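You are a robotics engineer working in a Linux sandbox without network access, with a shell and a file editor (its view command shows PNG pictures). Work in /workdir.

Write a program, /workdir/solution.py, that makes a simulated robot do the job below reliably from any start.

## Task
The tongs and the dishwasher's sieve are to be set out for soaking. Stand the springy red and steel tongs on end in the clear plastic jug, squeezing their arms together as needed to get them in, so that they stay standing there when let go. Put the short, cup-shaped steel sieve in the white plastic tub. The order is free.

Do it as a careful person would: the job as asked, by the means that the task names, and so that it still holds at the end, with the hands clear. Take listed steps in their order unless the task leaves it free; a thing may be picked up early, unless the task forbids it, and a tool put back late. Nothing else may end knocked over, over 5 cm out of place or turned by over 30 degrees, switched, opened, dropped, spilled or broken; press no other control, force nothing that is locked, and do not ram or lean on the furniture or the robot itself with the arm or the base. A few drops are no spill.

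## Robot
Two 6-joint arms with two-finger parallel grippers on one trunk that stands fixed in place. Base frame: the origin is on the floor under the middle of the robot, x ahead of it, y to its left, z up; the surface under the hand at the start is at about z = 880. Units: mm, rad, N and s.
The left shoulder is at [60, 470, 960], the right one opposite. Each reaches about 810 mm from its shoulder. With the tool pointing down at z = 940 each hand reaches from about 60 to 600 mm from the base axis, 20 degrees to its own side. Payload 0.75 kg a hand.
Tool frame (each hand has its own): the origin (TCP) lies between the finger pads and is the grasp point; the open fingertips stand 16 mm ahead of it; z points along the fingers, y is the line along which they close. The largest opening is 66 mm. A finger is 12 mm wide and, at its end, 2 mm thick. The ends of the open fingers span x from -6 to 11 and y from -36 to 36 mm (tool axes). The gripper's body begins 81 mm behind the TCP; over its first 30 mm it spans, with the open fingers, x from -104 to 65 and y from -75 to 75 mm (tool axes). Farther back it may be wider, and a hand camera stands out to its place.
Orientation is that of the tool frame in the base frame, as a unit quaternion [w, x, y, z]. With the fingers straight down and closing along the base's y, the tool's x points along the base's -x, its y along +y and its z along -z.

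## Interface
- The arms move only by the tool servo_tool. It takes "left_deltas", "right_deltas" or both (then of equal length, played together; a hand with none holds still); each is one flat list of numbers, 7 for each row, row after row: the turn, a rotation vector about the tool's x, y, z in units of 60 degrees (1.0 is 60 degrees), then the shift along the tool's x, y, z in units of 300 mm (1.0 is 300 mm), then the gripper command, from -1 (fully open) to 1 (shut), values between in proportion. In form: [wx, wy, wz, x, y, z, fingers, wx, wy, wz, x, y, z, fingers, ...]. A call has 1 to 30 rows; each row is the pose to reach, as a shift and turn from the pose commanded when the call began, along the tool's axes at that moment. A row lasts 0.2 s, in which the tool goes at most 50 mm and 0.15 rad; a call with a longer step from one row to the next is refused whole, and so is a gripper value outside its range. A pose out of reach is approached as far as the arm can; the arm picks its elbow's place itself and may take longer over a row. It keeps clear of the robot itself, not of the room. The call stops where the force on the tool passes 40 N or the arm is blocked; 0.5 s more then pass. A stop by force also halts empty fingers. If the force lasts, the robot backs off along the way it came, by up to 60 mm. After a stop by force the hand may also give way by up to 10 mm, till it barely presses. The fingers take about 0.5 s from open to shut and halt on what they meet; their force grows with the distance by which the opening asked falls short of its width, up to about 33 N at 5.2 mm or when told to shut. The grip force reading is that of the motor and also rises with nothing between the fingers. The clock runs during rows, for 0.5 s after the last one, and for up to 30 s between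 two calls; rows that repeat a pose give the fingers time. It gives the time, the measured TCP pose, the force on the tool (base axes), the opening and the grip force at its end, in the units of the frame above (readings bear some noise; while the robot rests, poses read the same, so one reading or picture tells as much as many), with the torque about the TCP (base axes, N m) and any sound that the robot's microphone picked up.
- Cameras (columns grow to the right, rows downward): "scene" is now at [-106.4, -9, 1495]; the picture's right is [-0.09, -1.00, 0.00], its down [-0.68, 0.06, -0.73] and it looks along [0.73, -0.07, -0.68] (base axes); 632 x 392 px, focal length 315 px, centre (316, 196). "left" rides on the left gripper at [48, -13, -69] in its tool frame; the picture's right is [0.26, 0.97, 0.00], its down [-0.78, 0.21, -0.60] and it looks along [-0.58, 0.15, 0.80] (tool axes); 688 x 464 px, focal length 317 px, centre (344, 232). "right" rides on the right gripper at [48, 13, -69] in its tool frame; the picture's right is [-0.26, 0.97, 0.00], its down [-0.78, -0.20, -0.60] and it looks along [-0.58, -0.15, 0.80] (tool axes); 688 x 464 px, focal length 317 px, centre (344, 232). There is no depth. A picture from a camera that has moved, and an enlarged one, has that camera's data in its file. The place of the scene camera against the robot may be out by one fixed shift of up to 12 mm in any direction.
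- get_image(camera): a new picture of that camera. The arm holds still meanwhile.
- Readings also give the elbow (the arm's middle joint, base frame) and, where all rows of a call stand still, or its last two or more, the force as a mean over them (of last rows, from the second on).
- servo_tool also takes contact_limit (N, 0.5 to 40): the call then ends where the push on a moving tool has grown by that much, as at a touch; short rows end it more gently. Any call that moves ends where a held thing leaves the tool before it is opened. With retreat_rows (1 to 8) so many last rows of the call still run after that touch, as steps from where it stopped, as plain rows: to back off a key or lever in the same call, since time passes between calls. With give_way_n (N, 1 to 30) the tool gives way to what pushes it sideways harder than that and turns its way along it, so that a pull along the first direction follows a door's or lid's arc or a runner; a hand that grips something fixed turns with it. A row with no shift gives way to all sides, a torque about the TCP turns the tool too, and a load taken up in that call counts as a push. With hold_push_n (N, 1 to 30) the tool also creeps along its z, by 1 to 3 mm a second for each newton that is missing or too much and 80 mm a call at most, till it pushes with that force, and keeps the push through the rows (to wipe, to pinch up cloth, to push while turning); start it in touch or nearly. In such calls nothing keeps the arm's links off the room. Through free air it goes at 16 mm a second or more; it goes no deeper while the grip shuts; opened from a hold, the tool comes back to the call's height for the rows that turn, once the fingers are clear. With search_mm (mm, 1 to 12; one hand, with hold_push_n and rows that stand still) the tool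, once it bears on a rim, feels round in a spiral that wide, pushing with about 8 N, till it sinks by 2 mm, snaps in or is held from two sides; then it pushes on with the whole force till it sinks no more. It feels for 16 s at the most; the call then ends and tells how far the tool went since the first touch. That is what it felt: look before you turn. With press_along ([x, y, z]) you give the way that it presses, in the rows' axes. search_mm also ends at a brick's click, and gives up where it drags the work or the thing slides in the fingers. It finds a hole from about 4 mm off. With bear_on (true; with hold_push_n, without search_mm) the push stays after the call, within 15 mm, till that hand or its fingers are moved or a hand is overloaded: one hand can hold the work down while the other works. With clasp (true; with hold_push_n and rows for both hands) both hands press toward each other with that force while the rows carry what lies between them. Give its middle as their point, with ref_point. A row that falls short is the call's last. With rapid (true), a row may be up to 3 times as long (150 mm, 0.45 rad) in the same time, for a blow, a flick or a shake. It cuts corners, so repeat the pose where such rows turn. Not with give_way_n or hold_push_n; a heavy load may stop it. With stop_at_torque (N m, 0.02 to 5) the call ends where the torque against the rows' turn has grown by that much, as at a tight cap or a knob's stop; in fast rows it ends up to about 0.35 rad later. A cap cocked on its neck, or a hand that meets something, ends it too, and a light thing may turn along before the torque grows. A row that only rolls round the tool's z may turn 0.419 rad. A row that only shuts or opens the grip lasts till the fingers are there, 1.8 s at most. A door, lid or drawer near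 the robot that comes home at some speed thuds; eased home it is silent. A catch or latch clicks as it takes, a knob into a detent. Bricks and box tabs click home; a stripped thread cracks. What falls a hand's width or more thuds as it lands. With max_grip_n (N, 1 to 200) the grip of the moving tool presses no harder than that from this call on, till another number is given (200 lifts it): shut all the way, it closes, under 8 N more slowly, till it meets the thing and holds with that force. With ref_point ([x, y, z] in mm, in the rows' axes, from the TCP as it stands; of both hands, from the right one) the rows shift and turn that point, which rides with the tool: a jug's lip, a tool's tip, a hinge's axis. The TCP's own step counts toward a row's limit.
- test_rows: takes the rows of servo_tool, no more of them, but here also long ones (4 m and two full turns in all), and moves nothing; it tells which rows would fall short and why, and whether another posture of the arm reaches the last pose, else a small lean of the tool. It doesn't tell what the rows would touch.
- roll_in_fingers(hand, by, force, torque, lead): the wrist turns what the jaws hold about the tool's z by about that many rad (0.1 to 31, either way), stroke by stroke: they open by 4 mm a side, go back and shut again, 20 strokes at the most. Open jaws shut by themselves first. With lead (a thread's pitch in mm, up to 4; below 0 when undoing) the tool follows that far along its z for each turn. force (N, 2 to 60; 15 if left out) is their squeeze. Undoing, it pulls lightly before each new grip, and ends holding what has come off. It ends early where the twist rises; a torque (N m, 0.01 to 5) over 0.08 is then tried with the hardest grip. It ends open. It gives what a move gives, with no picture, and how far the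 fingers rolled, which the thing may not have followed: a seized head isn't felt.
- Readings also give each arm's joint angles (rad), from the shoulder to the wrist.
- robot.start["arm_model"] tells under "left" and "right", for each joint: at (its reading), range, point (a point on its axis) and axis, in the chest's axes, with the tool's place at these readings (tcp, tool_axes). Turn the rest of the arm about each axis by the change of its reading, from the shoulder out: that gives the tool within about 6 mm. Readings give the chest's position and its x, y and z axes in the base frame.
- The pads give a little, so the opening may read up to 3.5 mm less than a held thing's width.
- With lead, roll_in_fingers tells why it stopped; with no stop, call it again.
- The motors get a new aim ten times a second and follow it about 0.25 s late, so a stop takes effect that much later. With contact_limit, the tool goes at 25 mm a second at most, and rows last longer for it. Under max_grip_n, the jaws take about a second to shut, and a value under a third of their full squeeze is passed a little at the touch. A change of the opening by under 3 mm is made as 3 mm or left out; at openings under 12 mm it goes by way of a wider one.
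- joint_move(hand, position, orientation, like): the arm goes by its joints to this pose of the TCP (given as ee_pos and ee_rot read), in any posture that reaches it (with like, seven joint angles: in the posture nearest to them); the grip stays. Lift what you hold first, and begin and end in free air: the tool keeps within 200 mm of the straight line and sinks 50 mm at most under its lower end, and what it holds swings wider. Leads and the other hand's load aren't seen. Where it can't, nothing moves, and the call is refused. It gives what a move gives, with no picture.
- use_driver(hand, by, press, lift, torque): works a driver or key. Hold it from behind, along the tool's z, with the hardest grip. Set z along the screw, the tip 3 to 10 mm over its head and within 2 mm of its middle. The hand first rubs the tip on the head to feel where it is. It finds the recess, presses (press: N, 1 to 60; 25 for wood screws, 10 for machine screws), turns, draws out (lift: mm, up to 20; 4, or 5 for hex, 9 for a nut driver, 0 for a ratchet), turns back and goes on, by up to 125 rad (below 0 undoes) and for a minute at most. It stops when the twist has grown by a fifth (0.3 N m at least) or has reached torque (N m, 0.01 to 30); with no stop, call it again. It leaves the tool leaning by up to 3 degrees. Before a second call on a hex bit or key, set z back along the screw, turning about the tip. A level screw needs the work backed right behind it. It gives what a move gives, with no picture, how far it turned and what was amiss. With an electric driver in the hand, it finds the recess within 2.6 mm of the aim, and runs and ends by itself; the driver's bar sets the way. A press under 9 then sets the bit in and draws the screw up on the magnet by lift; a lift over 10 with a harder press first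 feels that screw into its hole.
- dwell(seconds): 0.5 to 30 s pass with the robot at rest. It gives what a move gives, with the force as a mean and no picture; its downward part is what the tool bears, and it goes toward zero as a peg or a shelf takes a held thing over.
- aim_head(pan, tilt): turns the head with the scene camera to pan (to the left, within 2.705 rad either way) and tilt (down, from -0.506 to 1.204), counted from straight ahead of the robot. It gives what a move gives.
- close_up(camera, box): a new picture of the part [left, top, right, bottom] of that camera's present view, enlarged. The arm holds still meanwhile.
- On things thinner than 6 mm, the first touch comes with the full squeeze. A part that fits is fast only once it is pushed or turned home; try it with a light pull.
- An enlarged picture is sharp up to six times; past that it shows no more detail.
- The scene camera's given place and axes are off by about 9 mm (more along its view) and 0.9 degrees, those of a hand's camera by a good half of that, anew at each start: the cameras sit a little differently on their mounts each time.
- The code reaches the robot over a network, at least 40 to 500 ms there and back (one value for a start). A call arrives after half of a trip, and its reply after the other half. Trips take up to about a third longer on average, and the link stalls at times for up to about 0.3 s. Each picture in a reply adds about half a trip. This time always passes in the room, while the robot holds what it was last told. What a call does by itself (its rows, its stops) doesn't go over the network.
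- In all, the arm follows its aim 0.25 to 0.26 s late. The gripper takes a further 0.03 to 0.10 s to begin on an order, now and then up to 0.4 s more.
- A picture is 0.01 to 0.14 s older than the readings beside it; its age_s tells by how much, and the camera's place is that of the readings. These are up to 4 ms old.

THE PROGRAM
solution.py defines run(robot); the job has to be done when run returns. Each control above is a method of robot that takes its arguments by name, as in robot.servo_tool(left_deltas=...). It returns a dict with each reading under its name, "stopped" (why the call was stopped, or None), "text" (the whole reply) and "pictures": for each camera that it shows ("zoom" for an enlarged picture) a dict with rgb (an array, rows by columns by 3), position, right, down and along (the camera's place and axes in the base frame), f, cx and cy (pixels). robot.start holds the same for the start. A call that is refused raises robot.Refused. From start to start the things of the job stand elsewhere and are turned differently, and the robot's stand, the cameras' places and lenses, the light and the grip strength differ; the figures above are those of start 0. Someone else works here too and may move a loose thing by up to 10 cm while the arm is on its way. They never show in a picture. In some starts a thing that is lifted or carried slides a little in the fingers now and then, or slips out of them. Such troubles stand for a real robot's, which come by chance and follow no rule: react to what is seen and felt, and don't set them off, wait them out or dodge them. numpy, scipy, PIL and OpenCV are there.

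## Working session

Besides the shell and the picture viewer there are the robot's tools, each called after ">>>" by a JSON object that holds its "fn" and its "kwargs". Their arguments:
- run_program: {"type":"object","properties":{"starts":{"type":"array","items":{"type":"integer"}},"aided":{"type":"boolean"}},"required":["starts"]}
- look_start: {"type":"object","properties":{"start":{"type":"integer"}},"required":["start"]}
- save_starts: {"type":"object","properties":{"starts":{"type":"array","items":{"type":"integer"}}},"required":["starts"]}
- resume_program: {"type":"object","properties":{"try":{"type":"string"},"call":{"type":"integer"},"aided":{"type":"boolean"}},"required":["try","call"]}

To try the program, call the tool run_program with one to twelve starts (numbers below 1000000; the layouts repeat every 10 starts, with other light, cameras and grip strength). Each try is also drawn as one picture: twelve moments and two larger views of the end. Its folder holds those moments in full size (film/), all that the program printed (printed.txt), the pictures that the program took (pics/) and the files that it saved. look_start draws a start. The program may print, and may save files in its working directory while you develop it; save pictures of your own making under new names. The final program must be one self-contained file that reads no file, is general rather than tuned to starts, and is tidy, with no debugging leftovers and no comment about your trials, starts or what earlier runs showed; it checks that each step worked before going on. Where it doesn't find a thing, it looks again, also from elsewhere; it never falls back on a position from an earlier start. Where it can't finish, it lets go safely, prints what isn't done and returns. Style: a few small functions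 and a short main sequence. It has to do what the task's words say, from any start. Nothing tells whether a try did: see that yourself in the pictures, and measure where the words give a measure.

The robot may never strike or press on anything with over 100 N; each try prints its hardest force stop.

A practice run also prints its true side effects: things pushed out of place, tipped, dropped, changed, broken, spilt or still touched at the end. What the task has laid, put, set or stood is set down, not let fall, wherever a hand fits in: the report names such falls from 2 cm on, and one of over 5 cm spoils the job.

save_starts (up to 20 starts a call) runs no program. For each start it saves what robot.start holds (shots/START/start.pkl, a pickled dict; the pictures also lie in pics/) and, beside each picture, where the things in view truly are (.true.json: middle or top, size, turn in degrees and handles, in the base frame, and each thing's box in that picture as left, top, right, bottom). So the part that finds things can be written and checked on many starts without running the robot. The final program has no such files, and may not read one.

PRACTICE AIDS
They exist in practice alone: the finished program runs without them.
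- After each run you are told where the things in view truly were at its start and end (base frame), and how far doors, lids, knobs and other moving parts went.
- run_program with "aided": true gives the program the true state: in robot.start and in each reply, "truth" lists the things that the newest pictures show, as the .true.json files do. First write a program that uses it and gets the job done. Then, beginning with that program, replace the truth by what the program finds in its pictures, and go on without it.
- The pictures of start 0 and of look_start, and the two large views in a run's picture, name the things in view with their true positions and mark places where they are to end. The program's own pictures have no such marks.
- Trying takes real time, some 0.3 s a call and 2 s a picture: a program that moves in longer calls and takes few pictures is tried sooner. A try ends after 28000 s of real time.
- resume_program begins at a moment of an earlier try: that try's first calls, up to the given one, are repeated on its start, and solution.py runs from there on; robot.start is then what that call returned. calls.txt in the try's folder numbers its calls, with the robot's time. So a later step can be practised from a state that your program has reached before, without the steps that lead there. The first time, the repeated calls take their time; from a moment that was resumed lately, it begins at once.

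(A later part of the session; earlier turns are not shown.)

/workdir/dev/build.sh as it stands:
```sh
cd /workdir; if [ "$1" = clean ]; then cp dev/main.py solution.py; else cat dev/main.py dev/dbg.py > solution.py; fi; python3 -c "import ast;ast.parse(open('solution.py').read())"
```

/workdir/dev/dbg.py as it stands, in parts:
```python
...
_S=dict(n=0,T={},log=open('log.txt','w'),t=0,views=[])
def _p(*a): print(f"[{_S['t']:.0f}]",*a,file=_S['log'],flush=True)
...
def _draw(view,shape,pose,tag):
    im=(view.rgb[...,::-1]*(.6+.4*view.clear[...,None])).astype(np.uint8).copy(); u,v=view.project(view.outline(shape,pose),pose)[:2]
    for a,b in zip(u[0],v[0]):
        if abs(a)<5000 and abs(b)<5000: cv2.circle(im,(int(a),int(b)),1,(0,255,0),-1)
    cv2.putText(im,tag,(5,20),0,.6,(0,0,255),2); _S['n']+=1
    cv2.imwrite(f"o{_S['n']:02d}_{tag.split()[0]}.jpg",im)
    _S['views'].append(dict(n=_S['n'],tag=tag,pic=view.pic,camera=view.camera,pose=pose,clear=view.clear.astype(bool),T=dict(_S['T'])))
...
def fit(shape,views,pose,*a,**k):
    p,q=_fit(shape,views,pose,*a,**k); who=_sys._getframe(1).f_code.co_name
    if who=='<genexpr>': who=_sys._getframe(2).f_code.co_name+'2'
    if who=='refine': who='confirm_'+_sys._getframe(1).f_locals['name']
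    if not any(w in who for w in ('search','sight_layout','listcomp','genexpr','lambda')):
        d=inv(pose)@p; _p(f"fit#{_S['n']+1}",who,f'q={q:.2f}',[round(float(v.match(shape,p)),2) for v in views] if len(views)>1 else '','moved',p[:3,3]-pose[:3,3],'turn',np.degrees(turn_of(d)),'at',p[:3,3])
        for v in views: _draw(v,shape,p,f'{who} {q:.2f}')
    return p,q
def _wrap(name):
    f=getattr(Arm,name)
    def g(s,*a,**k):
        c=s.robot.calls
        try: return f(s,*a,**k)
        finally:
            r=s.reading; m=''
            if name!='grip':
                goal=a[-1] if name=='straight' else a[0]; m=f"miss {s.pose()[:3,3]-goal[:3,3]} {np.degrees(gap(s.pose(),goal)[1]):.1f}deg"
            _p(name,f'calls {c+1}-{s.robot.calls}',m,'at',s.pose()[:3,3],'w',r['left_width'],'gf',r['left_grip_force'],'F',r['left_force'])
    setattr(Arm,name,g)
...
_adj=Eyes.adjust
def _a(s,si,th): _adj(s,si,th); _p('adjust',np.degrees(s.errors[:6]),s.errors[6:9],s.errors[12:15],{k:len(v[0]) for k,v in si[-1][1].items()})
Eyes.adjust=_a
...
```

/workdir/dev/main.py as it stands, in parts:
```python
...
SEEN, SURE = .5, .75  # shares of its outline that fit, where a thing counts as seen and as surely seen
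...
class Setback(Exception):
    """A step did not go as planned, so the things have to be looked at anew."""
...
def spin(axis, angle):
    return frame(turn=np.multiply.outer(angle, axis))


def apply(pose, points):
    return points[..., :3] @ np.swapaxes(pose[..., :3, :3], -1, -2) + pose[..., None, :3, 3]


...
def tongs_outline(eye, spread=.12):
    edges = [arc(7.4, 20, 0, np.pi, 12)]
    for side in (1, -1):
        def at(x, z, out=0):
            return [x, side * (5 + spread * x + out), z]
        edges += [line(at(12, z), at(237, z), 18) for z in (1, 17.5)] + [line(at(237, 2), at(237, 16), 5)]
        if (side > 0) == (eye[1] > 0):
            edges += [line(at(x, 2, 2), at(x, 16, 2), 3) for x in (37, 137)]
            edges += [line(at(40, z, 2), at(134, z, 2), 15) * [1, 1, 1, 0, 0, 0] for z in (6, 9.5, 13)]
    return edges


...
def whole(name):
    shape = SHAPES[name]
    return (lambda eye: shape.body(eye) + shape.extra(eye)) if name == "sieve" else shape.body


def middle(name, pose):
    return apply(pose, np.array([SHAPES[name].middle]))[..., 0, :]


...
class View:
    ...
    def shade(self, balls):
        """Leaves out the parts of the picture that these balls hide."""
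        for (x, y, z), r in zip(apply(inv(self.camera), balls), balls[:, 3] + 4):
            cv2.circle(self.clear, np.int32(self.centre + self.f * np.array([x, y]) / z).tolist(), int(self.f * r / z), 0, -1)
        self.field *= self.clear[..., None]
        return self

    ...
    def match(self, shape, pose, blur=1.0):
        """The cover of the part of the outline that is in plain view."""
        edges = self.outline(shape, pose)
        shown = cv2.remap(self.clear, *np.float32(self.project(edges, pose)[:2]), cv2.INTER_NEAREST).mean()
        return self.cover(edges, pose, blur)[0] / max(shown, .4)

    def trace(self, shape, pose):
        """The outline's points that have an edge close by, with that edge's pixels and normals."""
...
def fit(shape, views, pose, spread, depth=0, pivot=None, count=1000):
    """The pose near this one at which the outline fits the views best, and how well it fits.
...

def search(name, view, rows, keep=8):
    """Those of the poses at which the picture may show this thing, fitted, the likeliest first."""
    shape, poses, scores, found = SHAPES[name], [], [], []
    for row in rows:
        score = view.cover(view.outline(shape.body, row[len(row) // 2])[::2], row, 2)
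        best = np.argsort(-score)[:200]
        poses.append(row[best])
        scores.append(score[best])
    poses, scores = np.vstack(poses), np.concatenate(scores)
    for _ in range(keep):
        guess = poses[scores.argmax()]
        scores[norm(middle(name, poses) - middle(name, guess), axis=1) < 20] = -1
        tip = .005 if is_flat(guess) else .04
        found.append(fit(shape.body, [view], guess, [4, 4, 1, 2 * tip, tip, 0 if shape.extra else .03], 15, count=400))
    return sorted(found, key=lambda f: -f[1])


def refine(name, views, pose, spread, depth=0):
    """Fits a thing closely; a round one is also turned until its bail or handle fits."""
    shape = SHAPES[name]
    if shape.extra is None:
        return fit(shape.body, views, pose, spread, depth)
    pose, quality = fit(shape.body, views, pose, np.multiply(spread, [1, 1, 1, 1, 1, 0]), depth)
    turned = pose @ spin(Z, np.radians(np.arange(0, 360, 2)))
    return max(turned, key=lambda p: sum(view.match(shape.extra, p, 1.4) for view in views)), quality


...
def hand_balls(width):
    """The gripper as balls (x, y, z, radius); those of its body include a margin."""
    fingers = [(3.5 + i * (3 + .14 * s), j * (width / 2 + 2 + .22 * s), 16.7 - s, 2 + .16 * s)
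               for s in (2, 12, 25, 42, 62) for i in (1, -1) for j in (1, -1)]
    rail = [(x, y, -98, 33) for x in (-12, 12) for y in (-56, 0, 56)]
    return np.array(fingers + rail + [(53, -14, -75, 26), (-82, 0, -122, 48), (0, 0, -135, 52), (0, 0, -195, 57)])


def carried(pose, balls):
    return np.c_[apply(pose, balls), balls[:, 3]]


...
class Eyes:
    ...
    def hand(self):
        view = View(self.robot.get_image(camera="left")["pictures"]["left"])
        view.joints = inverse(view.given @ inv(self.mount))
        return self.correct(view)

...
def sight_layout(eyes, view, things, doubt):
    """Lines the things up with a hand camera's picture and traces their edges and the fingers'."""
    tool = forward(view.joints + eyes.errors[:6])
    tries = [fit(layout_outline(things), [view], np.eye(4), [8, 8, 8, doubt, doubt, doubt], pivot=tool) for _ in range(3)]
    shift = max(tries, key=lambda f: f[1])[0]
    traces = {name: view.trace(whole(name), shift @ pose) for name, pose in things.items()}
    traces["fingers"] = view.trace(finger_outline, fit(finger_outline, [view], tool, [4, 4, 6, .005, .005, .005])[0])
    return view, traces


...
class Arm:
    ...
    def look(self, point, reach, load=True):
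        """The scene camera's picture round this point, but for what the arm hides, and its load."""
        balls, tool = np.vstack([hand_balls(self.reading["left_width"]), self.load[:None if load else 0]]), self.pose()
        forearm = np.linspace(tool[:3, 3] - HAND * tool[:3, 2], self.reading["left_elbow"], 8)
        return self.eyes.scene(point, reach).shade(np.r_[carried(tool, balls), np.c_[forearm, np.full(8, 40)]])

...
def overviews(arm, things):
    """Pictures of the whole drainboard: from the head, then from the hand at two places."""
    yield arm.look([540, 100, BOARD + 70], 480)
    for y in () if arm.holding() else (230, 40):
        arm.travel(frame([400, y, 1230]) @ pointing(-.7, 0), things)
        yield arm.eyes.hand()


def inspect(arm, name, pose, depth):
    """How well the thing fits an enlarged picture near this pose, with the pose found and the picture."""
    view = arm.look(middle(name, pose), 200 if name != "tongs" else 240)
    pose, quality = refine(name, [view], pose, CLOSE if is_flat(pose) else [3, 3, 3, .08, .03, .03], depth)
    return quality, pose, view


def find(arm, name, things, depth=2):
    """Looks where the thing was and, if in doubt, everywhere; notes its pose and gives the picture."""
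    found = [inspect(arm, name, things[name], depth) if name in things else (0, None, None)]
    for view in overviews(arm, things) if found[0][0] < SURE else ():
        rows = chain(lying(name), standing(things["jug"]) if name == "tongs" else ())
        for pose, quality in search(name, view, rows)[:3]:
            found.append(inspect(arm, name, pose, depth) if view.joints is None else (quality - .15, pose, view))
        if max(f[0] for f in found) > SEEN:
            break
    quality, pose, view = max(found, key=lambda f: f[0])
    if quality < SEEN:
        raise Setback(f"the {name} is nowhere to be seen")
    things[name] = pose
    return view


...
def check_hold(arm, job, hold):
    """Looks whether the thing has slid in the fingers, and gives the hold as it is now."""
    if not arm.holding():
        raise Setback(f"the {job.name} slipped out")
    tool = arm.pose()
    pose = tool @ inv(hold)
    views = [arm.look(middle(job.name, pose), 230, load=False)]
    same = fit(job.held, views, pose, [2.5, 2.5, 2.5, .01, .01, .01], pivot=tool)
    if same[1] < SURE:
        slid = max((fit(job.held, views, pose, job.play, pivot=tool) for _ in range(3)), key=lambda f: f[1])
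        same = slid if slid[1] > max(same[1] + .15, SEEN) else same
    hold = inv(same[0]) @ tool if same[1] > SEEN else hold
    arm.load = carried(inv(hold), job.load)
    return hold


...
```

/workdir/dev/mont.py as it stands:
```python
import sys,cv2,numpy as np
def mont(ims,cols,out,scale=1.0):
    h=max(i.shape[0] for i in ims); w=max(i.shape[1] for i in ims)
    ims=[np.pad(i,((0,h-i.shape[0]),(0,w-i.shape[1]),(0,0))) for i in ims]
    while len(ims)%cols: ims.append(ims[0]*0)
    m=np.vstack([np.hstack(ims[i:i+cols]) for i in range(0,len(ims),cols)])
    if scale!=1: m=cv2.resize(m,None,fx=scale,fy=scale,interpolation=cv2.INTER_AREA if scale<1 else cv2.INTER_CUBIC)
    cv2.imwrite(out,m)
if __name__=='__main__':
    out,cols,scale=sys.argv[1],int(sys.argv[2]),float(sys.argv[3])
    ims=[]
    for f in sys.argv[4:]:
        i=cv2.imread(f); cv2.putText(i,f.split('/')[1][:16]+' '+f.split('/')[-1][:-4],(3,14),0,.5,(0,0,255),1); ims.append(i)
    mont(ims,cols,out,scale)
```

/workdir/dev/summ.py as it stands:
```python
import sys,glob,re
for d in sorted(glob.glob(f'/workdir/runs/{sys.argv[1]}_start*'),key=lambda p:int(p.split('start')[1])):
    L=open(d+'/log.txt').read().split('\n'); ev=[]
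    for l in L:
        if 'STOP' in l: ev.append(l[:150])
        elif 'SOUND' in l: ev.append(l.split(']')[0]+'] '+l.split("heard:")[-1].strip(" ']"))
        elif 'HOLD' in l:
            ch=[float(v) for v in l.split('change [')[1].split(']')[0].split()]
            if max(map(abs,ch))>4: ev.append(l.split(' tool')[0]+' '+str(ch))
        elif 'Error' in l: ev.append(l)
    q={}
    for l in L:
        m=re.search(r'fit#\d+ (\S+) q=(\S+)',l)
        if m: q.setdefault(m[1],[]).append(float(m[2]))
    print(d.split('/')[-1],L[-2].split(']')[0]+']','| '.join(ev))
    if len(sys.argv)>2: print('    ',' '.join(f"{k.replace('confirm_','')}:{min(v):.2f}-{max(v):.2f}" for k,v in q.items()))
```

```bash
cd /workdir; cp dev/main.py dev/main_009.py; python3 - <<'E'
import re
s=open('dev/main.py').read()
def rep(a,b):
    global s
    assert s.count(a)==1,(s.count(a),a)
    s=s.replace(a,b)
rep('''        if (side > 0) == (eye[1] > 0):
''','''        if side * eye[1] - spread * eye[0] > .2 * norm(eye - at(87, 9)):  # the red pad faces the eye
''')
rep('''        for (x, y, z), r in zip(apply(inv(self.camera), balls), balls[:, 3] + 4):
            cv2.circle(self.clear, np.int32(self.centre + self.f * np.array([x, y]) / z).tolist(), int(self.f * r / z), 0, -1)
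''','''        for x, y, z, r in carried(inv(self.camera), balls):
            if z > 3 * r:
                u, v = self.centre + self.f * np.array([x, y]) / z
                cv2.circle(self.clear, (int(u), int(v)), int(self.f * r / z) + 5, 0, -1)
''')
rep('''def search(name, view, rows, keep=8):''','''def search(name, view, rows, depth, keep=8):''')
rep('''0 if shape.extra else .03], 15, count=400))''','''0 if shape.extra else .03], depth, count=400))''')
rep('''    pose, quality = fit(shape.body, views, pose, np.multiply(spread, [1, 1, 1, 1, 1, 0]), depth)
    turned = pose @ spin(Z, np.radians(np.arange(0, 360, 2)))
    return max(turned, key=lambda p: sum(view.match(shape.extra, p, 1.4) for view in views)), quality
''','''    pose, _ = fit(shape.body, views, pose, np.multiply(spread, [1, 1, 1, 1, 1, 0]), depth)
    turned = pose @ spin(Z, np.radians(np.arange(0, 360, 2)))
    pose = max(turned, key=lambda p: sum(view.match(shape.extra, p, 1.4) for view in views))
    return pose, np.mean([view.match(whole(name), pose) for view in views])
''')
rep('''    traces = {name: view.trace(whole(name), shift @ pose) for name, pose in things.items()}
''','''    traces = {name: view.trace(whole(name), shift @ pose) for name, pose in things.items()
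              if view.match(whole(name), shift @ pose, 2) > .45}
''')
rep('''        for pose, quality in search(name, view, rows)[:3]:
            found.append(inspect(arm, name, pose, depth) if view.joints is None else (quality - .15, pose, view))
        if max(f[0] for f in found) > SEEN:
            break
    quality, pose, view = max(found, key=lambda f: f[0])
    if quality < SEEN:
        raise Setback(f"the {name} is nowhere to be seen")
''','''        for pose, quality in search(name, view, rows, depth)[:3]:
            found.append(inspect(arm, name, pose, depth) if view.joints is None else (quality - .15, pose, view))
        if max(map(belief, found)) > .6:
            break
    _, pose, view = best = max(found, key=belief)
    if belief(best) < .6:
        raise Setback(f"the {name} is nowhere to be seen")
''')
rep('''    found = [inspect(arm, name, things[name], depth) if name in things else (0, None, None)]
    for view in overviews(arm, things) if found[0][0] < SURE else ():
''','''    def belief(sighting):
        quality, pose, _ = sighting
        return quality + .15 * (name in things and norm(middle(name, pose) - middle(name, things[name])) < 40)

    found = [inspect(arm, name, things[name], depth)] if name in things else []
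    for view in () if found and found[0][0] > SURE else overviews(arm, things):
''')
rep('''    views = [arm.look(middle(job.name, pose), 230, load=False)]
''','''    fingers = carried(tool, hand_balls(arm.reading["left_width"]))
    views = [arm.look(middle(job.name, pose), 230, load=False), arm.eyes.hand().shade(fingers)]
''')
open('dev/main.py','w').write(s)
d=open('dev/dbg.py').read()
d=d.replace("    if who=='refine': who='confirm_'+_sys._getframe(1).f_locals['name']\n    if not any(w in who for w in ('search',","    if not any(w in who for w in ('refine','search',")
d=d.replace("def _wrap(name):","""_ref=refine
def refine(name,views,pose,*a,**k):
    p,q=_ref(name,views,pose,*a,**k); _p(f"fit#{_S['n']+1}",'confirm_'+name,f'q={q:.2f}','moved',p[:3,3]-pose[:3,3],'at',p[:3,3])
    _draw(views[0],whole(name),p,f'confirm_{name} {q:.2f}'); return p,q
def _wrap(name):""")
d=d.replace("{k:len(v[0]) for k,v in si[-1][1].items()}","{k:len(v[0]) for k,v in si[-1][1].items()}")
open('dev/dbg.py','w').write(d)
E
sh dev/build.sh
```

```text
(no output)
```

>>> {"fn": "run_program", "kwargs": {"starts": [27,29,28,24,21], "aided": true}}

```text
start 27: the program ran to its end; ended at 202 s after 103 calls; force stops 0; side effects: none; picture: runs/010_start27/film.png
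truly, at the start (base frame, mm): serving tongs middle [404.0, 198.0, 877.0], turned -92.0 degrees; dosing jug middle [539.0, 58.0, 938.0], turned 170.0 degrees; tank sieve middle [511.0, 215.0, 912.0], turned 64.0 degrees; food tub middle [719.0, 186.0, 900.0], turned 178.0 degrees; tongs' arm middle [438.0, 198.0, 876.0], turned to -0.0 degrees (shut 0.0, open 15.0); fork drawer middle [396.0, -557.0, 737.0], slid to 0.0 (shut 0.0, open 368.0)
truly, at the end (base frame, mm): serving tongs middle [555.0, 85.0, 989.0], turned -58.0 degrees; dosing jug middle [539.0, 58.0, 938.0], turned 170.0 degrees; tank sieve middle [713.0, 185.0, 916.0], turned 116.0 degrees; food tub middle [719.0, 186.0, 900.0], turned 178.0 degrees; fork drawer middle [396.0, -557.0, 737.0], slid to 0.0 (shut 0.0, open 368.0); spray gun middle [745.0, 497.0, 1162.0], turned to 0.0 degrees (shut -35.0, open 35.0)
truly, parts that move: tongs' arm turns from 0 (shut) to 15 (open) degrees: -0 at the start, -0 to 15 on the way, 0.4 at the end; fork drawer slides from 0 (shut) to 368 (open) mm: 0 at the start, 0 to 0 on the way, 0 at the end; spray gun turns from -35 (shut) to 35 (open) degrees: 0 at the start, 0 to 0 on the way, 0 at the end; spout valve turns from 0 (shut) to 90 (open) degrees: 90 at the start, 90 to 90 on the way, 90 at the end; spray hose turns from -40 (shut) to 40 (open) degrees: 0 at the start, 0 to 0 on the way, 0 at the end; cold tap head turns from 0 (shut) to 90 (open) degrees: 0 at the start, 0 to 0 on the way, 0 at the end

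start 29: the program ran to its end; ended at 193 s after 106 calls; force stops 0; side effects: none; picture: runs/010_start29/film.png
truly, at the start (base frame, mm): serving tongs middle [336.0, 150.0, 877.0], turned -90.0 degrees; dosing jug middle [522.0, 51.0, 938.0], turned -100.0 degrees; tank sieve middle [419.0, 207.0, 912.0], turned 92.0 degrees; food tub middle [730.0, 173.0, 900.0], turned -87.0 degrees; tongs' arm middle [370.0, 150.0, 876.0], turned to -0.0 degrees (shut 0.0, open 15.0); fork drawer middle [396.0, -557.0, 737.0], slid to 0.0 (shut 0.0, open 368.0)
truly, at the end (base frame, mm): serving tongs middle [505.0, 91.0, 988.0], turned -30.0 degrees; dosing jug middle [523.0, 51.0, 938.0], turned -100.0 degrees; tank sieve middle [718.0, 175.0, 916.0], turned 150.0 degrees; food tub middle [730.0, 173.0, 900.0], turned -87.0 degrees; fork drawer middle [396.0, -557.0, 737.0], slid to 0.0 (shut 0.0, open 368.0); tongs' arm middle [492.0, 66.0, 988.0], turned to 2.9 degrees (shut 0.0, open 15.0)
truly, parts that move: tongs' arm turns from 0 (shut) to 15 (open) degrees: -0 at the start, -0 to 15 on the way, 2.9 at the end; fork drawer slides from 0 (shut) to 368 (open) mm: 0 at the start, 0 to 0 on the way, 0 at the end; spray gun turns from -35 (shut) to 35 (open) degrees: 0 at the start, 0 to 0 on the way, 0 at the end; swivel spout turns from -50 (shut) to 4 (open) degrees: 0 at the start, 0 to 0 on the way, 0 at the end; spray hose turns from -40 (shut) to 40 (open) degrees: 0 at the start, 0 to 0 on the way, 0 at the end; cold tap head turns from 0 (shut) to 90 (open) degrees: 0 at the start, 0 to 0 on the way, 0 at the end

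start 28: the program ran to its end; ended at 195 s after 110 calls; force stops 0; side effects: none; picture: runs/010_start28/film.png
truly, at the start (base frame, mm): serving tongs middle [336.0, 50.0, 877.0], turned -90.0 degrees; dosing jug middle [650.0, -43.0, 938.0], turned 32.0 degrees; tank sieve middle [448.0, 42.0, 912.0], turned 177.0 degrees; food tub middle [719.0, 134.0, 900.0], turned 0.0 degrees; tongs' arm middle [370.0, 50.0, 876.0], turned to -0.0 degrees (shut 0.0, open 15.0)
truly, at the end (base frame, mm): serving tongs middle [632.0, -24.0, 989.0], turned -61.0 degrees; dosing jug middle [650.0, -43.0, 938.0], turned 33.0 degrees; tank sieve middle [708.0, 138.0, 916.0], turned 176.0 degrees; food tub middle [719.0, 134.0, 900.0], turned 0.0 degrees; spray gun trigger middle [745.0, 427.0, 1181.0], turned to -0.0 degrees (shut 0.0, open 7.0); spray gun middle [745.0, 397.0, 1162.0], turned to 0.0 degrees (shut -35.0, open 35.0)
truly, parts that move: tongs' arm turns from 0 (shut) to 15 (open) degrees: -0 at the start, -0 to 15 on the way, 0.6 at the end; spray gun turns from -35 (shut) to 35 (open) degrees: 0 at the start, 0 to 0 on the way, 0 at the end; swivel spout turns from -50 (shut) to 4 (open) degrees: 0 at the start, 0 to 0 on the way, 0 at the end; spray gun trigger turns from 0 (shut) to 7 (open) degrees: -0 at the start, -0 to -0 on the way, -0 at the end; cold tap head turns from 0 (shut) to 90 (open) degrees: 0 at the start, 0 to 0 on the way, 0 at the end; hot tap head turns from 0 (shut) to 90 (open) degrees: 0 at the start, 0 to 0 on the way, 0 at the end

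start 24: the program ran to its end; ended at 393 s after 262 calls; force stops 0; side effects: none; picture: runs/010_start24/film.png
truly, at the start (base frame, mm): serving tongs middle [336.0, 100.0, 877.0], turned -90.0 degrees; dosing jug middle [451.0, 48.0, 938.0], turned 174.0 degrees; tank sieve middle [477.0, 196.0, 912.0], turned -89.0 degrees; food tub middle [648.0, 115.0, 900.0], turned 114.0 degrees; tongs' arm middle [370.0, 100.0, 876.0], turned to -0.0 degrees (shut 0.0, open 15.0)
truly, at the end (base frame, mm): serving tongs middle [509.0, 69.0, 988.0], turned -37.0 degrees; dosing jug middle [507.0, 46.0, 938.0], turned 174.0 degrees; tank sieve middle [649.0, 115.0, 916.0], turned -68.0 degrees; food tub middle [648.0, 115.0, 900.0], turned 114.0 degrees; spray gun middle [745.0, 447.0, 1162.0], turned to 0.0 degrees (shut -35.0, open 35.0); spray gun trigger middle [745.0, 477.0, 1181.0], turned to -0.0 degrees (shut 0.0, open 7.0); swivel spout middle [746.0, 530.0, 1167.0], turned to 0.0 degrees (shut -50.0, open 4.0)
truly, parts that move: tongs' arm turns from 0 (shut) to 15 (open) degrees: -0 at the start, -0 to 15 on the way, 0.8 at the end; spray gun turns from -35 (shut) to 35 (open) degrees: 0 at the start, 0 to 0 on the way, 0 at the end; spray gun trigger turns from 0 (shut) to 7 (open) degrees: -0 at the start, -0 to -0 on the way, -0 at the end; spout valve turns from 0 (shut) to 90 (open) degrees: 90 at the start, 90 to 90 on the way, 90 at the end; swivel spout turns from -50 (shut) to 4 (open) degrees: 0 at the start, 0 to 0 on the way, 0 at the end; cold tap head turns from 0 (shut) to 90 (open) degrees: 0 at the start, 0 to 0 on the way, 0 at the end
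the sieve has turned in the fingers
the arm has no way to bring the sieve into the tub
the arm has no way to bring the sieve into the tub
the arm has no way to bring the sieve into the tub
the arm has no way to bring the sieve into the tub
the arm has no way to bring the sieve into the tub
the arm has no way to bring the sieve into the tub
the arm has no way to bring the sieve into the tub
the arm has no way to bring the sieve into the tub
the arm has no way to bring the sieve into the tub
the arm has no way to bring the sieve into the tub
the arm has no way to bring the sieve into the tub
the sieve is not where it was
the sieve is not where it was
the sieve is not where it was
the sieve is not where it was
Not done: the sieve into the tub

start 21: the program ran to its end; ended at 208 s after 105 calls; force stops 0; side effects: none; picture: runs/010_start21/film.png
truly, at the start (base frame, mm): serving tongs middle [377.0, 37.0, 877.0], turned -95.0 degrees; dosing jug middle [543.0, -50.0, 938.0], turned -176.0 degrees; tank sieve middle [500.0, 91.0, 912.0], turned -107.0 degrees; food tub middle [704.0, 128.0, 900.0], turned 8.0 degrees; tongs' arm middle [411.0, 35.0, 876.0], turned to -0.0 degrees (shut 0.0, open 15.0)
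truly, at the end (base frame, mm): serving tongs middle [563.0, -18.0, 989.0], turned -70.0 degrees; dosing jug middle [543.0, -51.0, 938.0], turned -176.0 degrees; tank sieve middle [695.0, 125.0, 916.0], turned -56.0 degrees; food tub middle [704.0, 128.0, 900.0], turned 8.0 degrees; spray gun trigger middle [745.0, 427.0, 1181.0], turned to -0.0 degrees (shut 0.0, open 7.0); spray gun middle [745.0, 397.0, 1162.0], turned to 0.0 degrees (shut -35.0, open 35.0); swivel spout middle [746.0, 480.0, 1167.0], turned to 0.0 degrees (shut -50.0, open 4.0)
truly, parts that move: tongs' arm turns from 0 (shut) to 15 (open) degrees: -0 at the start, -0 to 15 on the way, 0 at the end; spray gun turns from -35 (shut) to 35 (open) degrees: 0 at the start, 0 to 0 on the way, 0 at the end; spray gun trigger turns from 0 (shut) to 7 (open) degrees: -0 at the start, -0 to -0 on the way, -0 at the end; swivel spout turns from -50 (shut) to 4 (open) degrees: 0 at the start, 0 to 0 on the way, 0 at the end; cold tap head turns from 0 (shut) to 90 (open) degrees: 0 at the start, 0 to 0 on the way, 0 at the end; hot tap head turns from 0 (shut) to 90 (open) degrees: 0 at the start, 0 to 0 on the way, 0 at the end; spray hose turns from -40 (shut) to 40 (open) degrees: 0 at the start, 0 to 0 on the way, 0 at the end
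```

```bash
cd /workdir; python3 dev/summ.py 010 q; grep -h "check_hold q" runs/010_start2[1789]/log.txt | cut -c1-125;  grep -v '^\[[0-9]*\] \(adjust\)' runs/010_start24/log.txt | cut -c1-160 | sed -n '24,80p'
```

```text
010_start21 [198] [142] thud| [167] HOLD tongs [0.9, 6.3, -0.3]
     sieve:0.59-0.90 tub:0.45-0.99 jug:0.22-0.82 tongs:0.40-0.92 pick:0.73-0.91 check_hold:0.38-0.80 check_hold2:0.46-0.73
010_start24 [393] [90] HOLD sieve [-4.2, -24.1, -7.6]| [92] HOLD sieve [-7.6, -22.5, -1.4]| [137] HOLD sieve [-0.7, 25.6, 1.1]| [181] HOLD sieve [0.3, 25.2, 0.3]| [277] thud
     sieve:0.36-0.92 tub:0.61-0.98 jug:-0.06-0.87 tongs:0.37-0.94 pick:0.33-0.95 check_hold:0.29-0.77 check_hold2:0.09-0.71
010_start27 [191] [143] thud
     sieve:0.50-0.91 tub:0.50-0.95 jug:0.38-0.86 tongs:0.31-0.91 pick:0.71-0.90 check_hold:0.70-0.83 check_hold2:0.68-0.74
010_start28 [192] [138] thud
     sieve:0.42-0.94 tub:0.57-0.98 jug:0.19-0.78 tongs:0.64-0.92 pick:0.75-0.88 check_hold:0.20-0.80 check_hold2:0.24-0.78
010_start29 [185] [135] thud
     sieve:0.35-0.93 tub:0.37-0.93 jug:0.40-0.90 tongs:0.34-0.93 pick:0.76-0.95 check_hold:0.45-0.82 check_hold2:0.43-0.73
[90] fit#18 check_hold q=0.63 [0.62, 0.64] moved [ 2.  -1.8 -1.7] turn [-0.7 -0.1 -0.8] at [495.7  94.7 940.3]
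[99] fit#26 check_hold q=0.55 [0.47, 0.63] moved [-0.9  0.7  1.6] turn [0.  0.4 0.2] at [696.6 135.6 960.2]
[103] fit#35 check_hold q=0.51 [0.62, 0.4] moved [ 1.6  1.6 -2.3] turn [ 0.   0.3 -0.1] at [697.4 137.7 917.5]
[106] fit#44 check_hold q=0.68 [0.82, 0.54] moved [ 2.7  0.9 -1.6] turn [-0.3 -0.  -0.4] at [699.  137.1 885.6]
[145] fit#58 check_hold q=0.80 [0.85, 0.75] moved [-1.7 -3.4 -1.4] turn [ 0.3  0.  -0. ] at [392.8 157.7 973.2]
[167] fit#60 check_hold q=0.38 [0.23, 0.54] moved [ 0.9 -3.7  1.1] turn [-0.   0.2 -0.6] at [ 515.6   54.4 1247.8]
[174] fit#69 check_hold q=0.78 [0.91, 0.65] moved [ 2.7  0.6 -1. ] turn [0.3 0.1 0.5] at [ 525.5   34.3 1187.4]
[178] fit#72 check_hold q=0.73 [0.85, 0.61] moved [-2.7 -1.4 -1. ] turn [ 0.3 -0.  -0.6] at [ 531.4    7.5 1123.7]
[91] fit#18 check_hold q=0.75 [0.8, 0.7] moved [ 0.4 -0.   0.7] turn [-0.2  0.3 -0.1] at [512.  225.6 942.3]
[100] fit#20 check_hold q=0.70 [0.71, 0.68] moved [-0.8 -0.7 -0.6] turn [0.1 0.2 0.2] at [716.2 199.1 958.6]
[104] fit#29 check_hold q=0.71 [0.71, 0.7] moved [-0.1 -0.2  0.3] turn [0.1 0.2 0.4] at [714.  200.  919.6]
[108] fit#38 check_hold q=0.71 [0.73, 0.69] moved [-0.1 -0.1  0.4] turn [-0.4 -0.1 -0.2] at [714.  199.5 886.9]
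[146] fit#52 check_hold q=0.83 [0.82, 0.85] moved [ 1.3  0.9 -1.5] turn [0.1 0.3 0.3] at [425.4 322.1 973.5]
[164] fit#54 check_hold q=0.72 [0.68, 0.76] moved [-0.9  1.3 -3.1] turn [-0.1 -0.7  0.1] at [ 552.8   82.5 1273.1]
[170] fit#63 check_hold q=0.76 [0.7, 0.82] moved [ 0.2  0.3 -0.9] turn [-0.2 -0.2 -0.1] at [ 553.3   79.  1196.9]
[175] fit#66 check_hold q=0.76 [0.7, 0.83] moved [-0.5  0.3 -0. ] turn [-0.1 -0.1 -0. ] at [ 553.    82.  1133.6]
[89] fit#18 check_hold q=0.20 [0.06, 0.34] moved [ 0.1 -0.8  1.3] turn [ 0.3 -0.2 -0.2] at [449.1  40.5 945.6]
[96] fit#26 check_hold q=0.37 [0.49, 0.25] moved [-1.6 -1.1  2.2] turn [ 0.   0.2 -0.1] at [709.4 141.5 963.4]
[100] fit#35 check_hold q=0.36 [0.47, 0.25] moved [-1.7 -0.5  2.4] turn [ 0.2 -0.2 -0.1] at [706.6 142.7 922.8]
[103] fit#44 check_hold q=0.35 [0.5, 0.21] moved [-0.5 -0.4  2.1] turn [ 0.3 -0.2 -0.3] at [707.4 142.  889.5]
[141] fit#58 check_hold q=0.75 [0.84, 0.65] moved [-1.4 -4.5 -0.3] turn [ 0.1 -0.1 -0.2] at [349.7 166.4 976.4]
[162] fit#66 check_hold q=0.80 [0.83, 0.77] moved [-0.3 -0.  -1. ] turn [-0.3 -0.3 -0.7] at [ 575.4   42.6 1246.3]
[167] fit#72 check_hold q=0.76 [0.77, 0.74] moved [ 0.3 -0.6  1.3] turn [ 0.1 -0.3  0.1] at [ 589.8   18.6 1182.6]
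[170] fit#75 check_hold q=0.71 [0.67, 0.75] moved [ 0.5 -0.5 -1. ] turn [-0.1 -0.1 -0.1] at [ 603.5   -0.8 1121.9]
[86] fit#18 check_hold q=0.51 [0.7, 0.31] moved [1.  2.2 0.1] turn [-0.2  0.2 -0.4] at [427.6 213.5 945. ]
[94] fit#26 check_hold q=0.45 [0.61, 0.28] moved [ 2.2 -1.2  0.9] turn [ 0.2 -0.5 -0.6] at [728.7 181.4 962.4]
[98] fit#35 check_hold q=0.51 [0.72, 0.29] moved [ 1.9 -1.5  0.6] turn [ 0.3 -0.5 -0.2] at [726.6 181.8 918.1]
[101] fit#44 check_hold q=0.49 [0.75, 0.24] moved [ 0.8  0.4 -0.3] turn [ 0.2 -0.1 -0.3] at [726.2 183.9 889.4]
[138] fit#58 check_hold q=0.82 [0.85, 0.8] moved [-1.9 -5.1 -2.3] turn [ 0.2 -0.1 -0.3] at [355.  268.5 972.3]
[154] fit#60 check_hold q=0.70 [0.56, 0.84] moved [-3.5  0.6  0.8] turn [ 0.4 -0.3 -0.4] at [ 502.8   88.  1273. ]
[158] fit#69 check_hold q=0.60 [0.36, 0.84] moved [-0.2  0.1  1.1] turn [ 0.2  0.  -0.2] at [ 503.    91.5 1197.8]
[162] fit#78 check_hold q=0.51 [0.21, 0.8] moved [-0.2 -0.2 -0.6] turn [0.2 0.3 0.1] at [ 498.4   90.6 1126.8]
[67] travel calls 31-32 miss [ 2.8  2.9 -0.3] 0.6deg at [ 302.8  432.9 1149.7] w 66.0 gf 0.0 F [5.4, -0.2, -2.0]
[67] fit#13 confirm_tub q=0.89 moved [0.1 0.  0.1] at [636.4 123.9 868.1]
[67] fit#14 confirm_sieve q=0.91 moved [-0.5  0.1  0.5] at [464.7 203.8 868.5]
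[67] fit#15 confirm_jug q=-0.06 moved [0.7 2.2 0.1] at [460.8  56.6 868.1]
[67] fit#16 confirm_jug q=0.85 moved [ 1.4  0.1 -0.8] at [517.   52.6 866.2]
[67] fit#17 confirm_jug q=0.45 moved [ 0.1 -3.  -0.7] at [532.  -94.8 868. ]
[67] fit#18 confirm_jug q=0.44 moved [-1.7  1.   0.4] at [539.4 -95.2 867.7]
[67] fit#19 confirm_tongs q=0.93 moved [ 2.   0.  -2.3] at [339.7 222.8 865.7]
[76] travel calls 41-41 miss [-0.2  1.  -1.8] 0.3deg at [ 464.5  264.3 1000.7] w 66.0 gf 0.0 F [0.1, 1.4, 4.0]
[76] fit#20 pick q=0.77  moved [-0.6 -2.3 -1.2] turn [ 0.1  0.2 -0.9] at [464.1 201.5 866.8]
[80] straight calls 43-43 miss [-0.3 -0.6  1.3] 0.3deg at [463.7 200.9 948.9] w 27.9 gf 0.0 F [2.1, 0.3, 5.2]
[81] grip calls 44-44  at [463.  200.2 947. ] w 2.4 gf 33.2 F [3.6, 0.1, 4.4]
[84]    truth tank sieve [476.0, 197.0, 987.0] -90.0 0 [942.0, 1032.0]
[84] straight calls 45-45 miss [ 0.4  1.3 -5.3] 0.7deg at [ 463.4  201.6 1021.7] w 2.4 gf 33.5 F [2.1, -1.8, -10.4]
[84] fit#21 check_hold q=0.69 [0.73, 0.66] moved [-2.2  0.1  0.5] turn [-0.7 -0.2  0.3] at [461.8 203.7 942. ]
[84] fit#23 check_hold2 q=0.67 [0.67, 0.67] moved [-1.2  0.9  3.2] turn [ 0.3 -0.9  3.4] at [462.8 204.6 944.7]
[84] fit#25 check_hold2 q=0.67 [0.67, 0.66] moved [-1.3  0.9  3.2] turn [ 0.2 -0.9  3.4] at [462.7 204.6 944.7]
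[84] fit#27 check_hold2 q=0.67 [0.68, 0.65] moved [0.7 1.3 3.6] turn [ 2.8 -0.6  4.4] at [464.8 205.  945.1]
[84] HOLD sieve tool in thing [ 1.4  0.1 79.7] change [-0.7 -0.2  0.3] thing mid [462.7 203.3 987. ] tilt 1
[89]    truth tank sieve [642.0, 108.0, 1000.0] -64.0 27 [939.0, 1061.0]
[89] travel calls 48-48 miss [-0.2  1.2  2.2] 0.2deg at [ 628.4  129.1 1040. ] w 3.0 gf 32.5 F [-20.4, 7.9, -3.2]
[90] straight calls 49-49 miss [-0.3 -0.   1.1] 0.2deg at [ 628.2  127.9 1038.9] w 3.0 gf 32.4 F [-21.5, 7.8, -5.2]
[90] fit#29 check_hold q=0.29 [0.3, 0.27] moved [ 1.8 -1.5  1.3] turn [ 0.2 -0.1 -0.3] at [637.3 122.8 960.8]
[90] fit#31 check_hold2 q=0.57 [0.37, 0.77] moved [  2.4 -32.2   2.9] turn [ -7.9 -22.5  -1. ] at [637.9  92.1 962.5]
[90] fit#33 check_hold2 q=0.61 [0.59, 0.64] moved [  2.4 -30.5   5.1] turn [ -4.2 -24.1  -7.6] at [637.9  93.8 964.6]
[90] fit#35 check_hold2 q=0.57 [0.54, 0.6] moved [  2.2 -30.5   5.2] turn [ -4.2 -23.7  -7.8] at [637.7  93.7 964.7]
[90] HOLD sieve tool in thing [ 5.7  4.3 82. ] change [ -4.2 -24.1  -7.6] thing mid [ 629.5  114.3 1003.7] tilt 30
[90]    truth tank sieve [642.0, 106.0, 999.0] -64.0 26 [938.0, 1060.0]
[90] fit#37 confirm_tub q=0.96 moved [-0.2 -0.2  0.2] at [636.2 123.7 868.2]
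[92] straight calls 53-53 miss [ 0.1 -0.2  0.1] 0.2deg at [ 628.4  127.7 1038.9] w 3.0 gf 33.0 F [-17.9, 6.2, -3.6]
[92] fit#38 check_hold q=0.32 [0.25, 0.39] moved [-0.4 -0.9  1.9] turn [ 0.3  0.1 -0.4] at [635.1 123.2 961.5]
[92] fit#40 check_hold2 q=0.59 [0.4, 0.77] moved [  2.4 -32.1   3. ] turn [ -7.6 -22.5  -1.4] at [637.9  92.  962.5]
[92] fit#42 check_hold2 q=0.57 [0.39, 0.75] moved [  2.4 -32.2   2.8] turn [ -7.7 -22.5  -1.3] at [637.9  91.9 962.4]
[92] fit#44 check_hold2 q=0.56 [0.39, 0.72] moved [  2.3 -32.1   2.7] turn [ -7.7 -22.5  -2. ] at [637.8  91.9 962.3]
[92] HOLD sieve tool in thing [ 4.1  1.1 84.8] change [ -7.6 -22.5  -1.4] thing mid [ 631.5  112.5 1002.1] tilt 28
[95] straight calls 56-56 miss [ 0.1 -0.3  0. ] 0.0deg at [ 628.5  127.4 1038.9] w 3.0 gf 32.5 F [-15.8, 5.6, -2.8]
[95] fit#46 check_hold q=0.57 [0.38, 0.76] moved [-0.   0.1 -0.3] turn [-0.   0.1  0.1] at [638.   91.8 962.3]
[95] fit#48 check_hold2 q=0.57 [0.38, 0.75] moved [-0.1  0.2 -0.3] turn [-0.   0.3  0.1] at [637.9  91.9 962.2]
[95] fit#50 check_hold2 q=0.58 [0.38, 0.79] moved [-0.1  0.2  0.1] turn [-0.  -0.2  2.7] at [637.9  91.9 962.6]
[95] fit#52 check_hold2 q=0.55 [0.52, 0.59] moved [-0.4  0.1 -0.4] turn [-0.2 -1.6  0.2] at [637.7  91.8 962.2]
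[95] HOLD sieve tool in thing [ 4.1  1.  84.9] change [-0.   0.1  0.1] thing mid [ 631.7  112.2 1001.9] tilt 28
[97] straight calls 59-59 miss [ 0.5 -0.1 -0.2] 0.0deg at [ 629.   127.3 1038.7] w 3.0 gf 33.3 F [-12.5, 4.6, -3.1]
[97] fit#54 check_hold q=0.57 [0.37, 0.76] moved [-0.5  0.1  0. ] turn [ 0.   0.2 -0.1] at [638.1  91.8 962.1]
[97] fit#56 check_hold2 q=0.59 [0.37, 0.8] moved [-0.6  0.1  0.3] turn [-0.  -0.2  2.5] at [638.   91.8 962.4]
[97] fit#58 check_hold2 q=0.53 [0.4, 0.67] moved [-0.2  0.5  0.5] turn [ 0.5 -0.2  4.2] at [638.4  92.2 962.6]
[97] fit#60 check_hold2 q=0.50 [0.37, 0.64] moved [-0.6  0.2  0.2] turn [-0.1 -0.   5.1] at [638.   91.9 962.3]
[97] HOLD sieve tool in thing [ 4.1  1.4 84.8] change [ 0.   0.2 -0.1] thing mid [ 631.8  112.  1001.8] tilt 28
[100] straight calls 62-62 miss [ 0.1 -0.2 -0.2] 0.0deg at [ 629.1  127.1 1038.6] w 3.0 gf 33.0 F [-11.8, 4.1, -1.0]
[100] fit#62 check_hold q=0.56 [0.37, 0.75] moved [-0.1  0.2 -0.1] turn [-0.1  0.1  0.8] at [638.1  91.8 961.8]
[100] fit#64 check_hold2 q=0.58 [0.37, 0.78] moved [-0.1  0.2  0. ] turn [0.  0.2 0.1] at [638.1  91.8 961.9]
[100] fit#66 check_hold2 q=0.53 [0.38, 0.69] moved [-0.1  0.2 -0. ] turn [-0.  -0.1  4.5] at [638.1  91.8 961.9]
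[100] fit#68 check_hold2 q=0.60 [0.38, 0.81] moved [-0.2  0.2  0.1] turn [-0.  -0.2  2.5] at [638.1  91.8 962. ]
[100] HOLD sieve tool in thing [ 4.2  1.2 84.9] change [-0.1  0.1  0.8] thing mid [ 631.9  112.  1001.5] tilt 28
[106]    truth tank sieve [485.0, 213.0, 955.0] -91.0 21 [895.0, 1016.0]
[106] travel calls 65-65 miss [ 0.  -0.2 -2.4] 0.4deg at [478.2 229.1 993.5] w 3.0 gf 33.3 F [1.8, 0.6, 3.0]
[109]    truth tank sieve [475.0, 196.0, 913.0] -92.0 0 [868.0, 958.0]
[109] straight calls 66-66 miss [-1.8 -1.5  1.3] 0.1deg at [461.1 198.7 948.3] w 2.7 gf 32.9 F [11.9, -1.5, -2.3]
```

```bash
cd /workdir; grep -v '^\[[0-9]*\] \(adjust\|travel\|straight\|fit#[0-9]* check_hold2\)' runs/010_start24/log.txt | cut -c1-140 | awk -F'[][]' '$2>215' | grep -E "sieve|pick|grip" | head -40;  r=runs/010_start; python3 dev/mont.py dev/a.png 3 0.8 ${r}28/o19* ${r}29/o27* ${r}27/o19* ${r}21/o36* ${r}24/o32*  ${r}24/o33* ${r}29/o61* ${r}21/o61* ${r}28/o59*
```

```text
[218] fit#164 pick q=0.78  moved [-1.5 -3.3 -1.2] turn [-0.2  0.1 -0.2] at [462.9 195.2 866.8]
[225] grip calls 135-135  at [463.9 194.4 947.9] w 2.7 gf 33.3 F [-0.9, 0.0, -0.2]
[228]    truth tank sieve [479.0, 188.0, 989.0] -96.0 4 [941.0, 1038.0]
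[228] HOLD sieve tool in thing [-2.9 -0.4 80.3] change [-0.  -0.2 -0.1] thing mid [465.3 192.9 987.7] tilt 1
[234]    truth tank sieve [641.0, 123.0, 1004.0] -68.0 11 [950.0, 1059.0]
[234]    truth tank sieve [642.0, 122.0, 1000.0] -68.0 11 [946.0, 1054.0]
[234] HOLD sieve tool in thing [ 0.2  0.1 76.7] change [ 0.2 -0.   0.1] thing mid [ 630.3  129.  1004.7] tilt 6
[237]    truth tank sieve [644.0, 118.0, 962.0] -68.0 8 [910.0, 1014.0]
[237] HOLD sieve tool in thing [ 0.2  0.1 76.7] change [ 0. -0. -0.] thing mid [632.7 124.6 966.5] tilt 4
[240]    truth tank sieve [646.0, 119.0, 930.0] -68.0 6 [880.0, 980.0]
[240] HOLD sieve tool in thing [ 0.2  0.1 76.7] change [ 0. -0. -0.] thing mid [635.5 125.4 934.6] tilt 1
[243]    truth tank sieve [647.0, 116.0, 919.0] -67.0 5 [871.0, 968.0]
[245]    truth tank sieve [649.0, 115.0, 916.0] -68.0 0 [872.0, 961.0]
[245] grip calls 153-153  at [636.8 122.2 951.6] w 27.9 gf 0.1 F [-16.2, 6.5, 0.1]
[257] fit#201 confirm_sieve q=0.71 moved [-5.2  1.5 -2.5] at [632.7 122.8 876.6]
[257] fit#202 confirm_sieve q=0.61 moved [-0.1 -1.3  0.4] at [578.  150.8 868.3]
[257] fit#203 confirm_sieve q=0.63 moved [-0.4 -2.   0.4] at [580.  150.4 867. ]
[257] fit#204 confirm_sieve q=0.72 moved [-1.9 -0.6 -0.2] at [641.4 123.9 867.6]
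[266] fit#207 pick q=0.95  moved [-1.7  1.7 -2.2] turn [-0.1  0.4 -0.6] at [338.  224.5 865.8]
[277] grip calls 172-172  at [341.3 165.5 888. ] w 16.2 gf 30.4 F [-1.3, 5.0, 16.9]
[309] grip calls 191-191  at [ 474.3   74.4 1046.8] w 53.7 gf 0.0 F [0.9, 0.6, 3.9]
[325] fit#238 confirm_sieve q=0.39 moved [1.  0.3 0.8] at [642.5 124.2 868.8]
[325] fit#239 confirm_sieve q=0.62 moved [-0.8 -2.6  1. ] at [577.8 149.8 868.5]
[325] fit#240 confirm_sieve q=0.37 moved [ 1.   0.2 -0.1] at [ 514.5 -105.5  867.3]
[325] fit#241 confirm_sieve q=0.46 moved [-3.7 -4.3 -1.9] at [591.2 144.9 865.6]
[338] fit#250 pick q=0.35  moved [ 3.   2.  -0.1] turn [ 0.   0.1 -2.6] at [580.8 151.8 867.9]
[346] fit#252 confirm_sieve q=0.64 moved [0.6 0.  0.4] at [578.4 149.9 868.4]
[346] fit#253 confirm_sieve q=0.59 moved [ 0.1 -2.3  0.3] at [578.7 150.1 867.8]
[346] fit#254 confirm_sieve q=0.39 moved [-5.  -1.9 -0.4] at [ 514.4 -105.2  867.2]
[346] fit#255 confirm_sieve q=0.47 moved [-4.2 -4.5 -1.7] at [590.6 144.7 865.8]
[354] fit#261 pick q=0.36  moved [ 3.1  1.2 -1. ] turn [-0.1  0.2 -0.3] at [581.4 151.1 867. ]
[362] fit#263 confirm_sieve q=0.60 moved [0.2 0.2 0.5] at [578.5 150.1 868.5]
[362] fit#264 confirm_sieve q=0.59 moved [-0.2 -2.4  0.4] at [578.5 150.1 868. ]
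[362] fit#265 confirm_sieve q=0.36 moved [0.1 0.8 0. ] at [ 513.8 -104.9  867.5]
[362] fit#266 confirm_sieve q=0.49 moved [ 0.9 -3.7  0.5] at [ 543.9 -112.   869.1]
[370] fit#272 pick q=0.33  moved [ 3.5  1.7 -0.9] turn [ 0.   0.1 -4.3] at [582.  151.8 867.1]
[377] fit#274 confirm_sieve q=0.63 moved [-0.4 -0.2  0.5] at [578.2 149.9 868.5]
[377] fit#275 confirm_sieve q=0.62 moved [ 0.4 -2.7  0.4] at [579.  149.8 867.9]
[377] fit#276 confirm_sieve q=0.37 moved [-4.9 -1.8 -0.3] at [ 514.4 -105.1  867.4]
[377] fit#277 confirm_sieve q=0.48 moved [ 1.3 -4.   1. ] at [ 544.  -112.2  869.5]
```

View /workdir/dev/a.png

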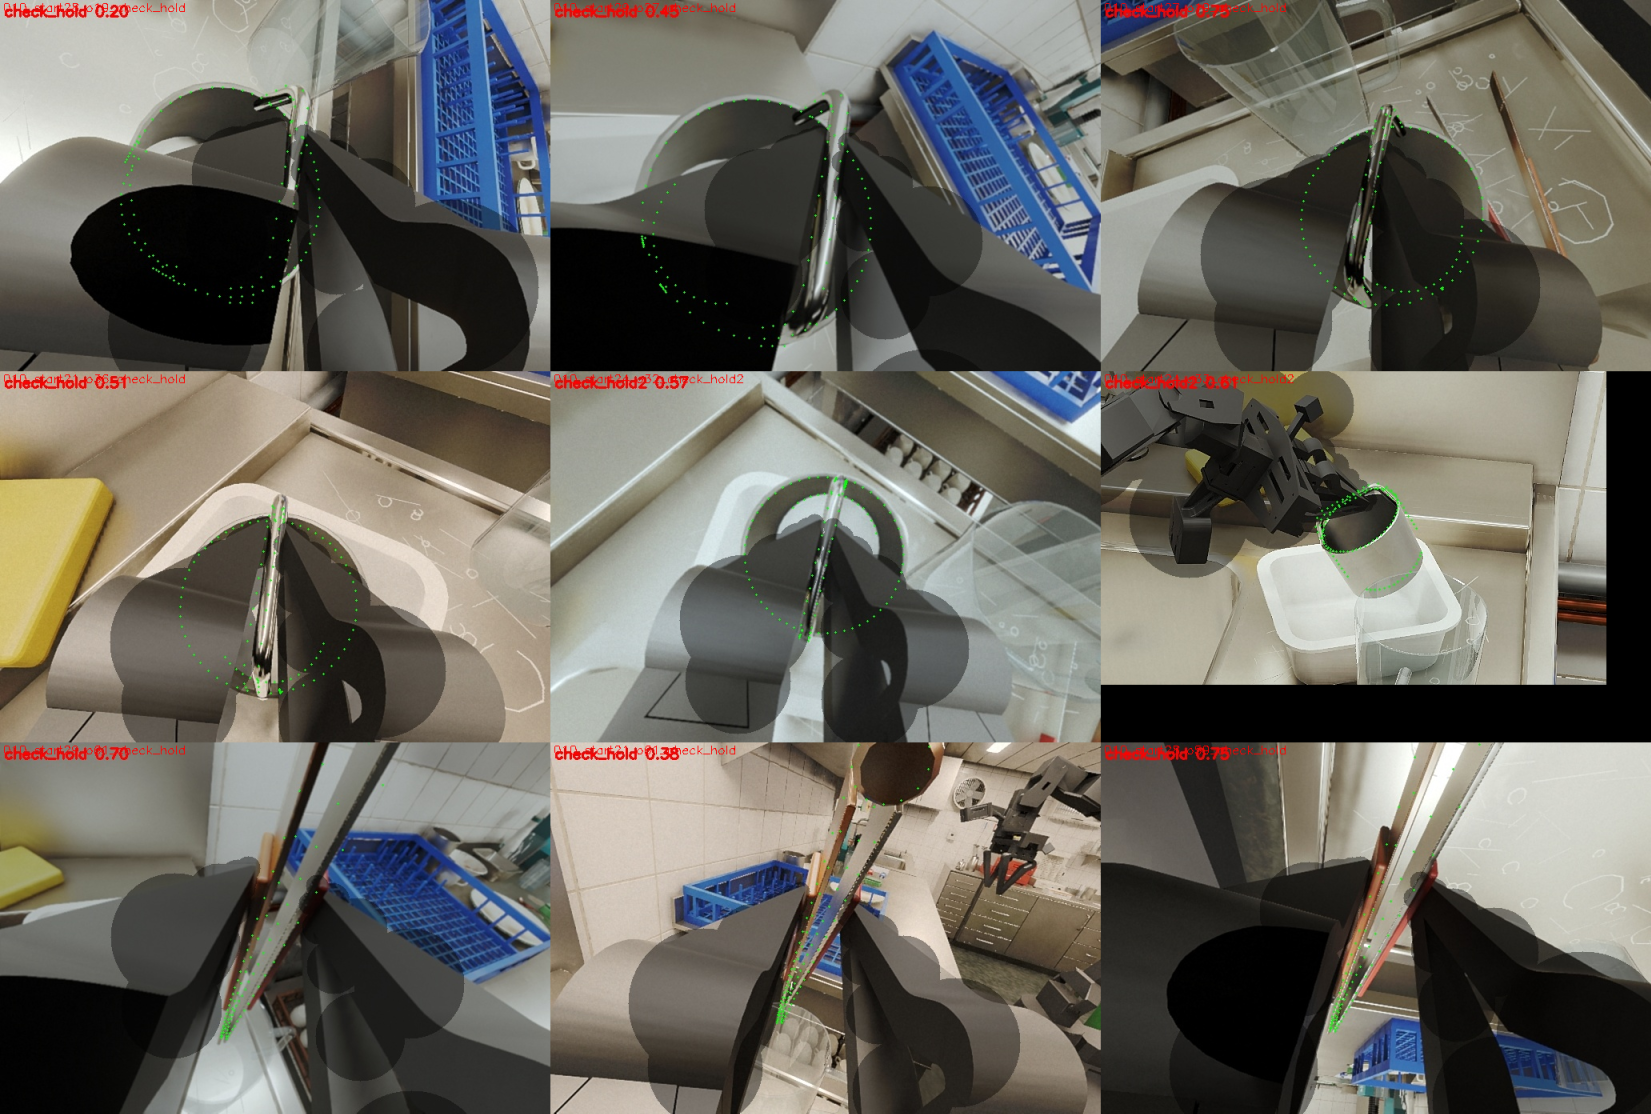

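```bash
cd /workdir; r=runs/010_start; python3 dev/mont.py dev/b.png 3 0.8 ${r}24/o201* ${r}24/o238* ${r}24/o239*
```

```text
(no output)
```

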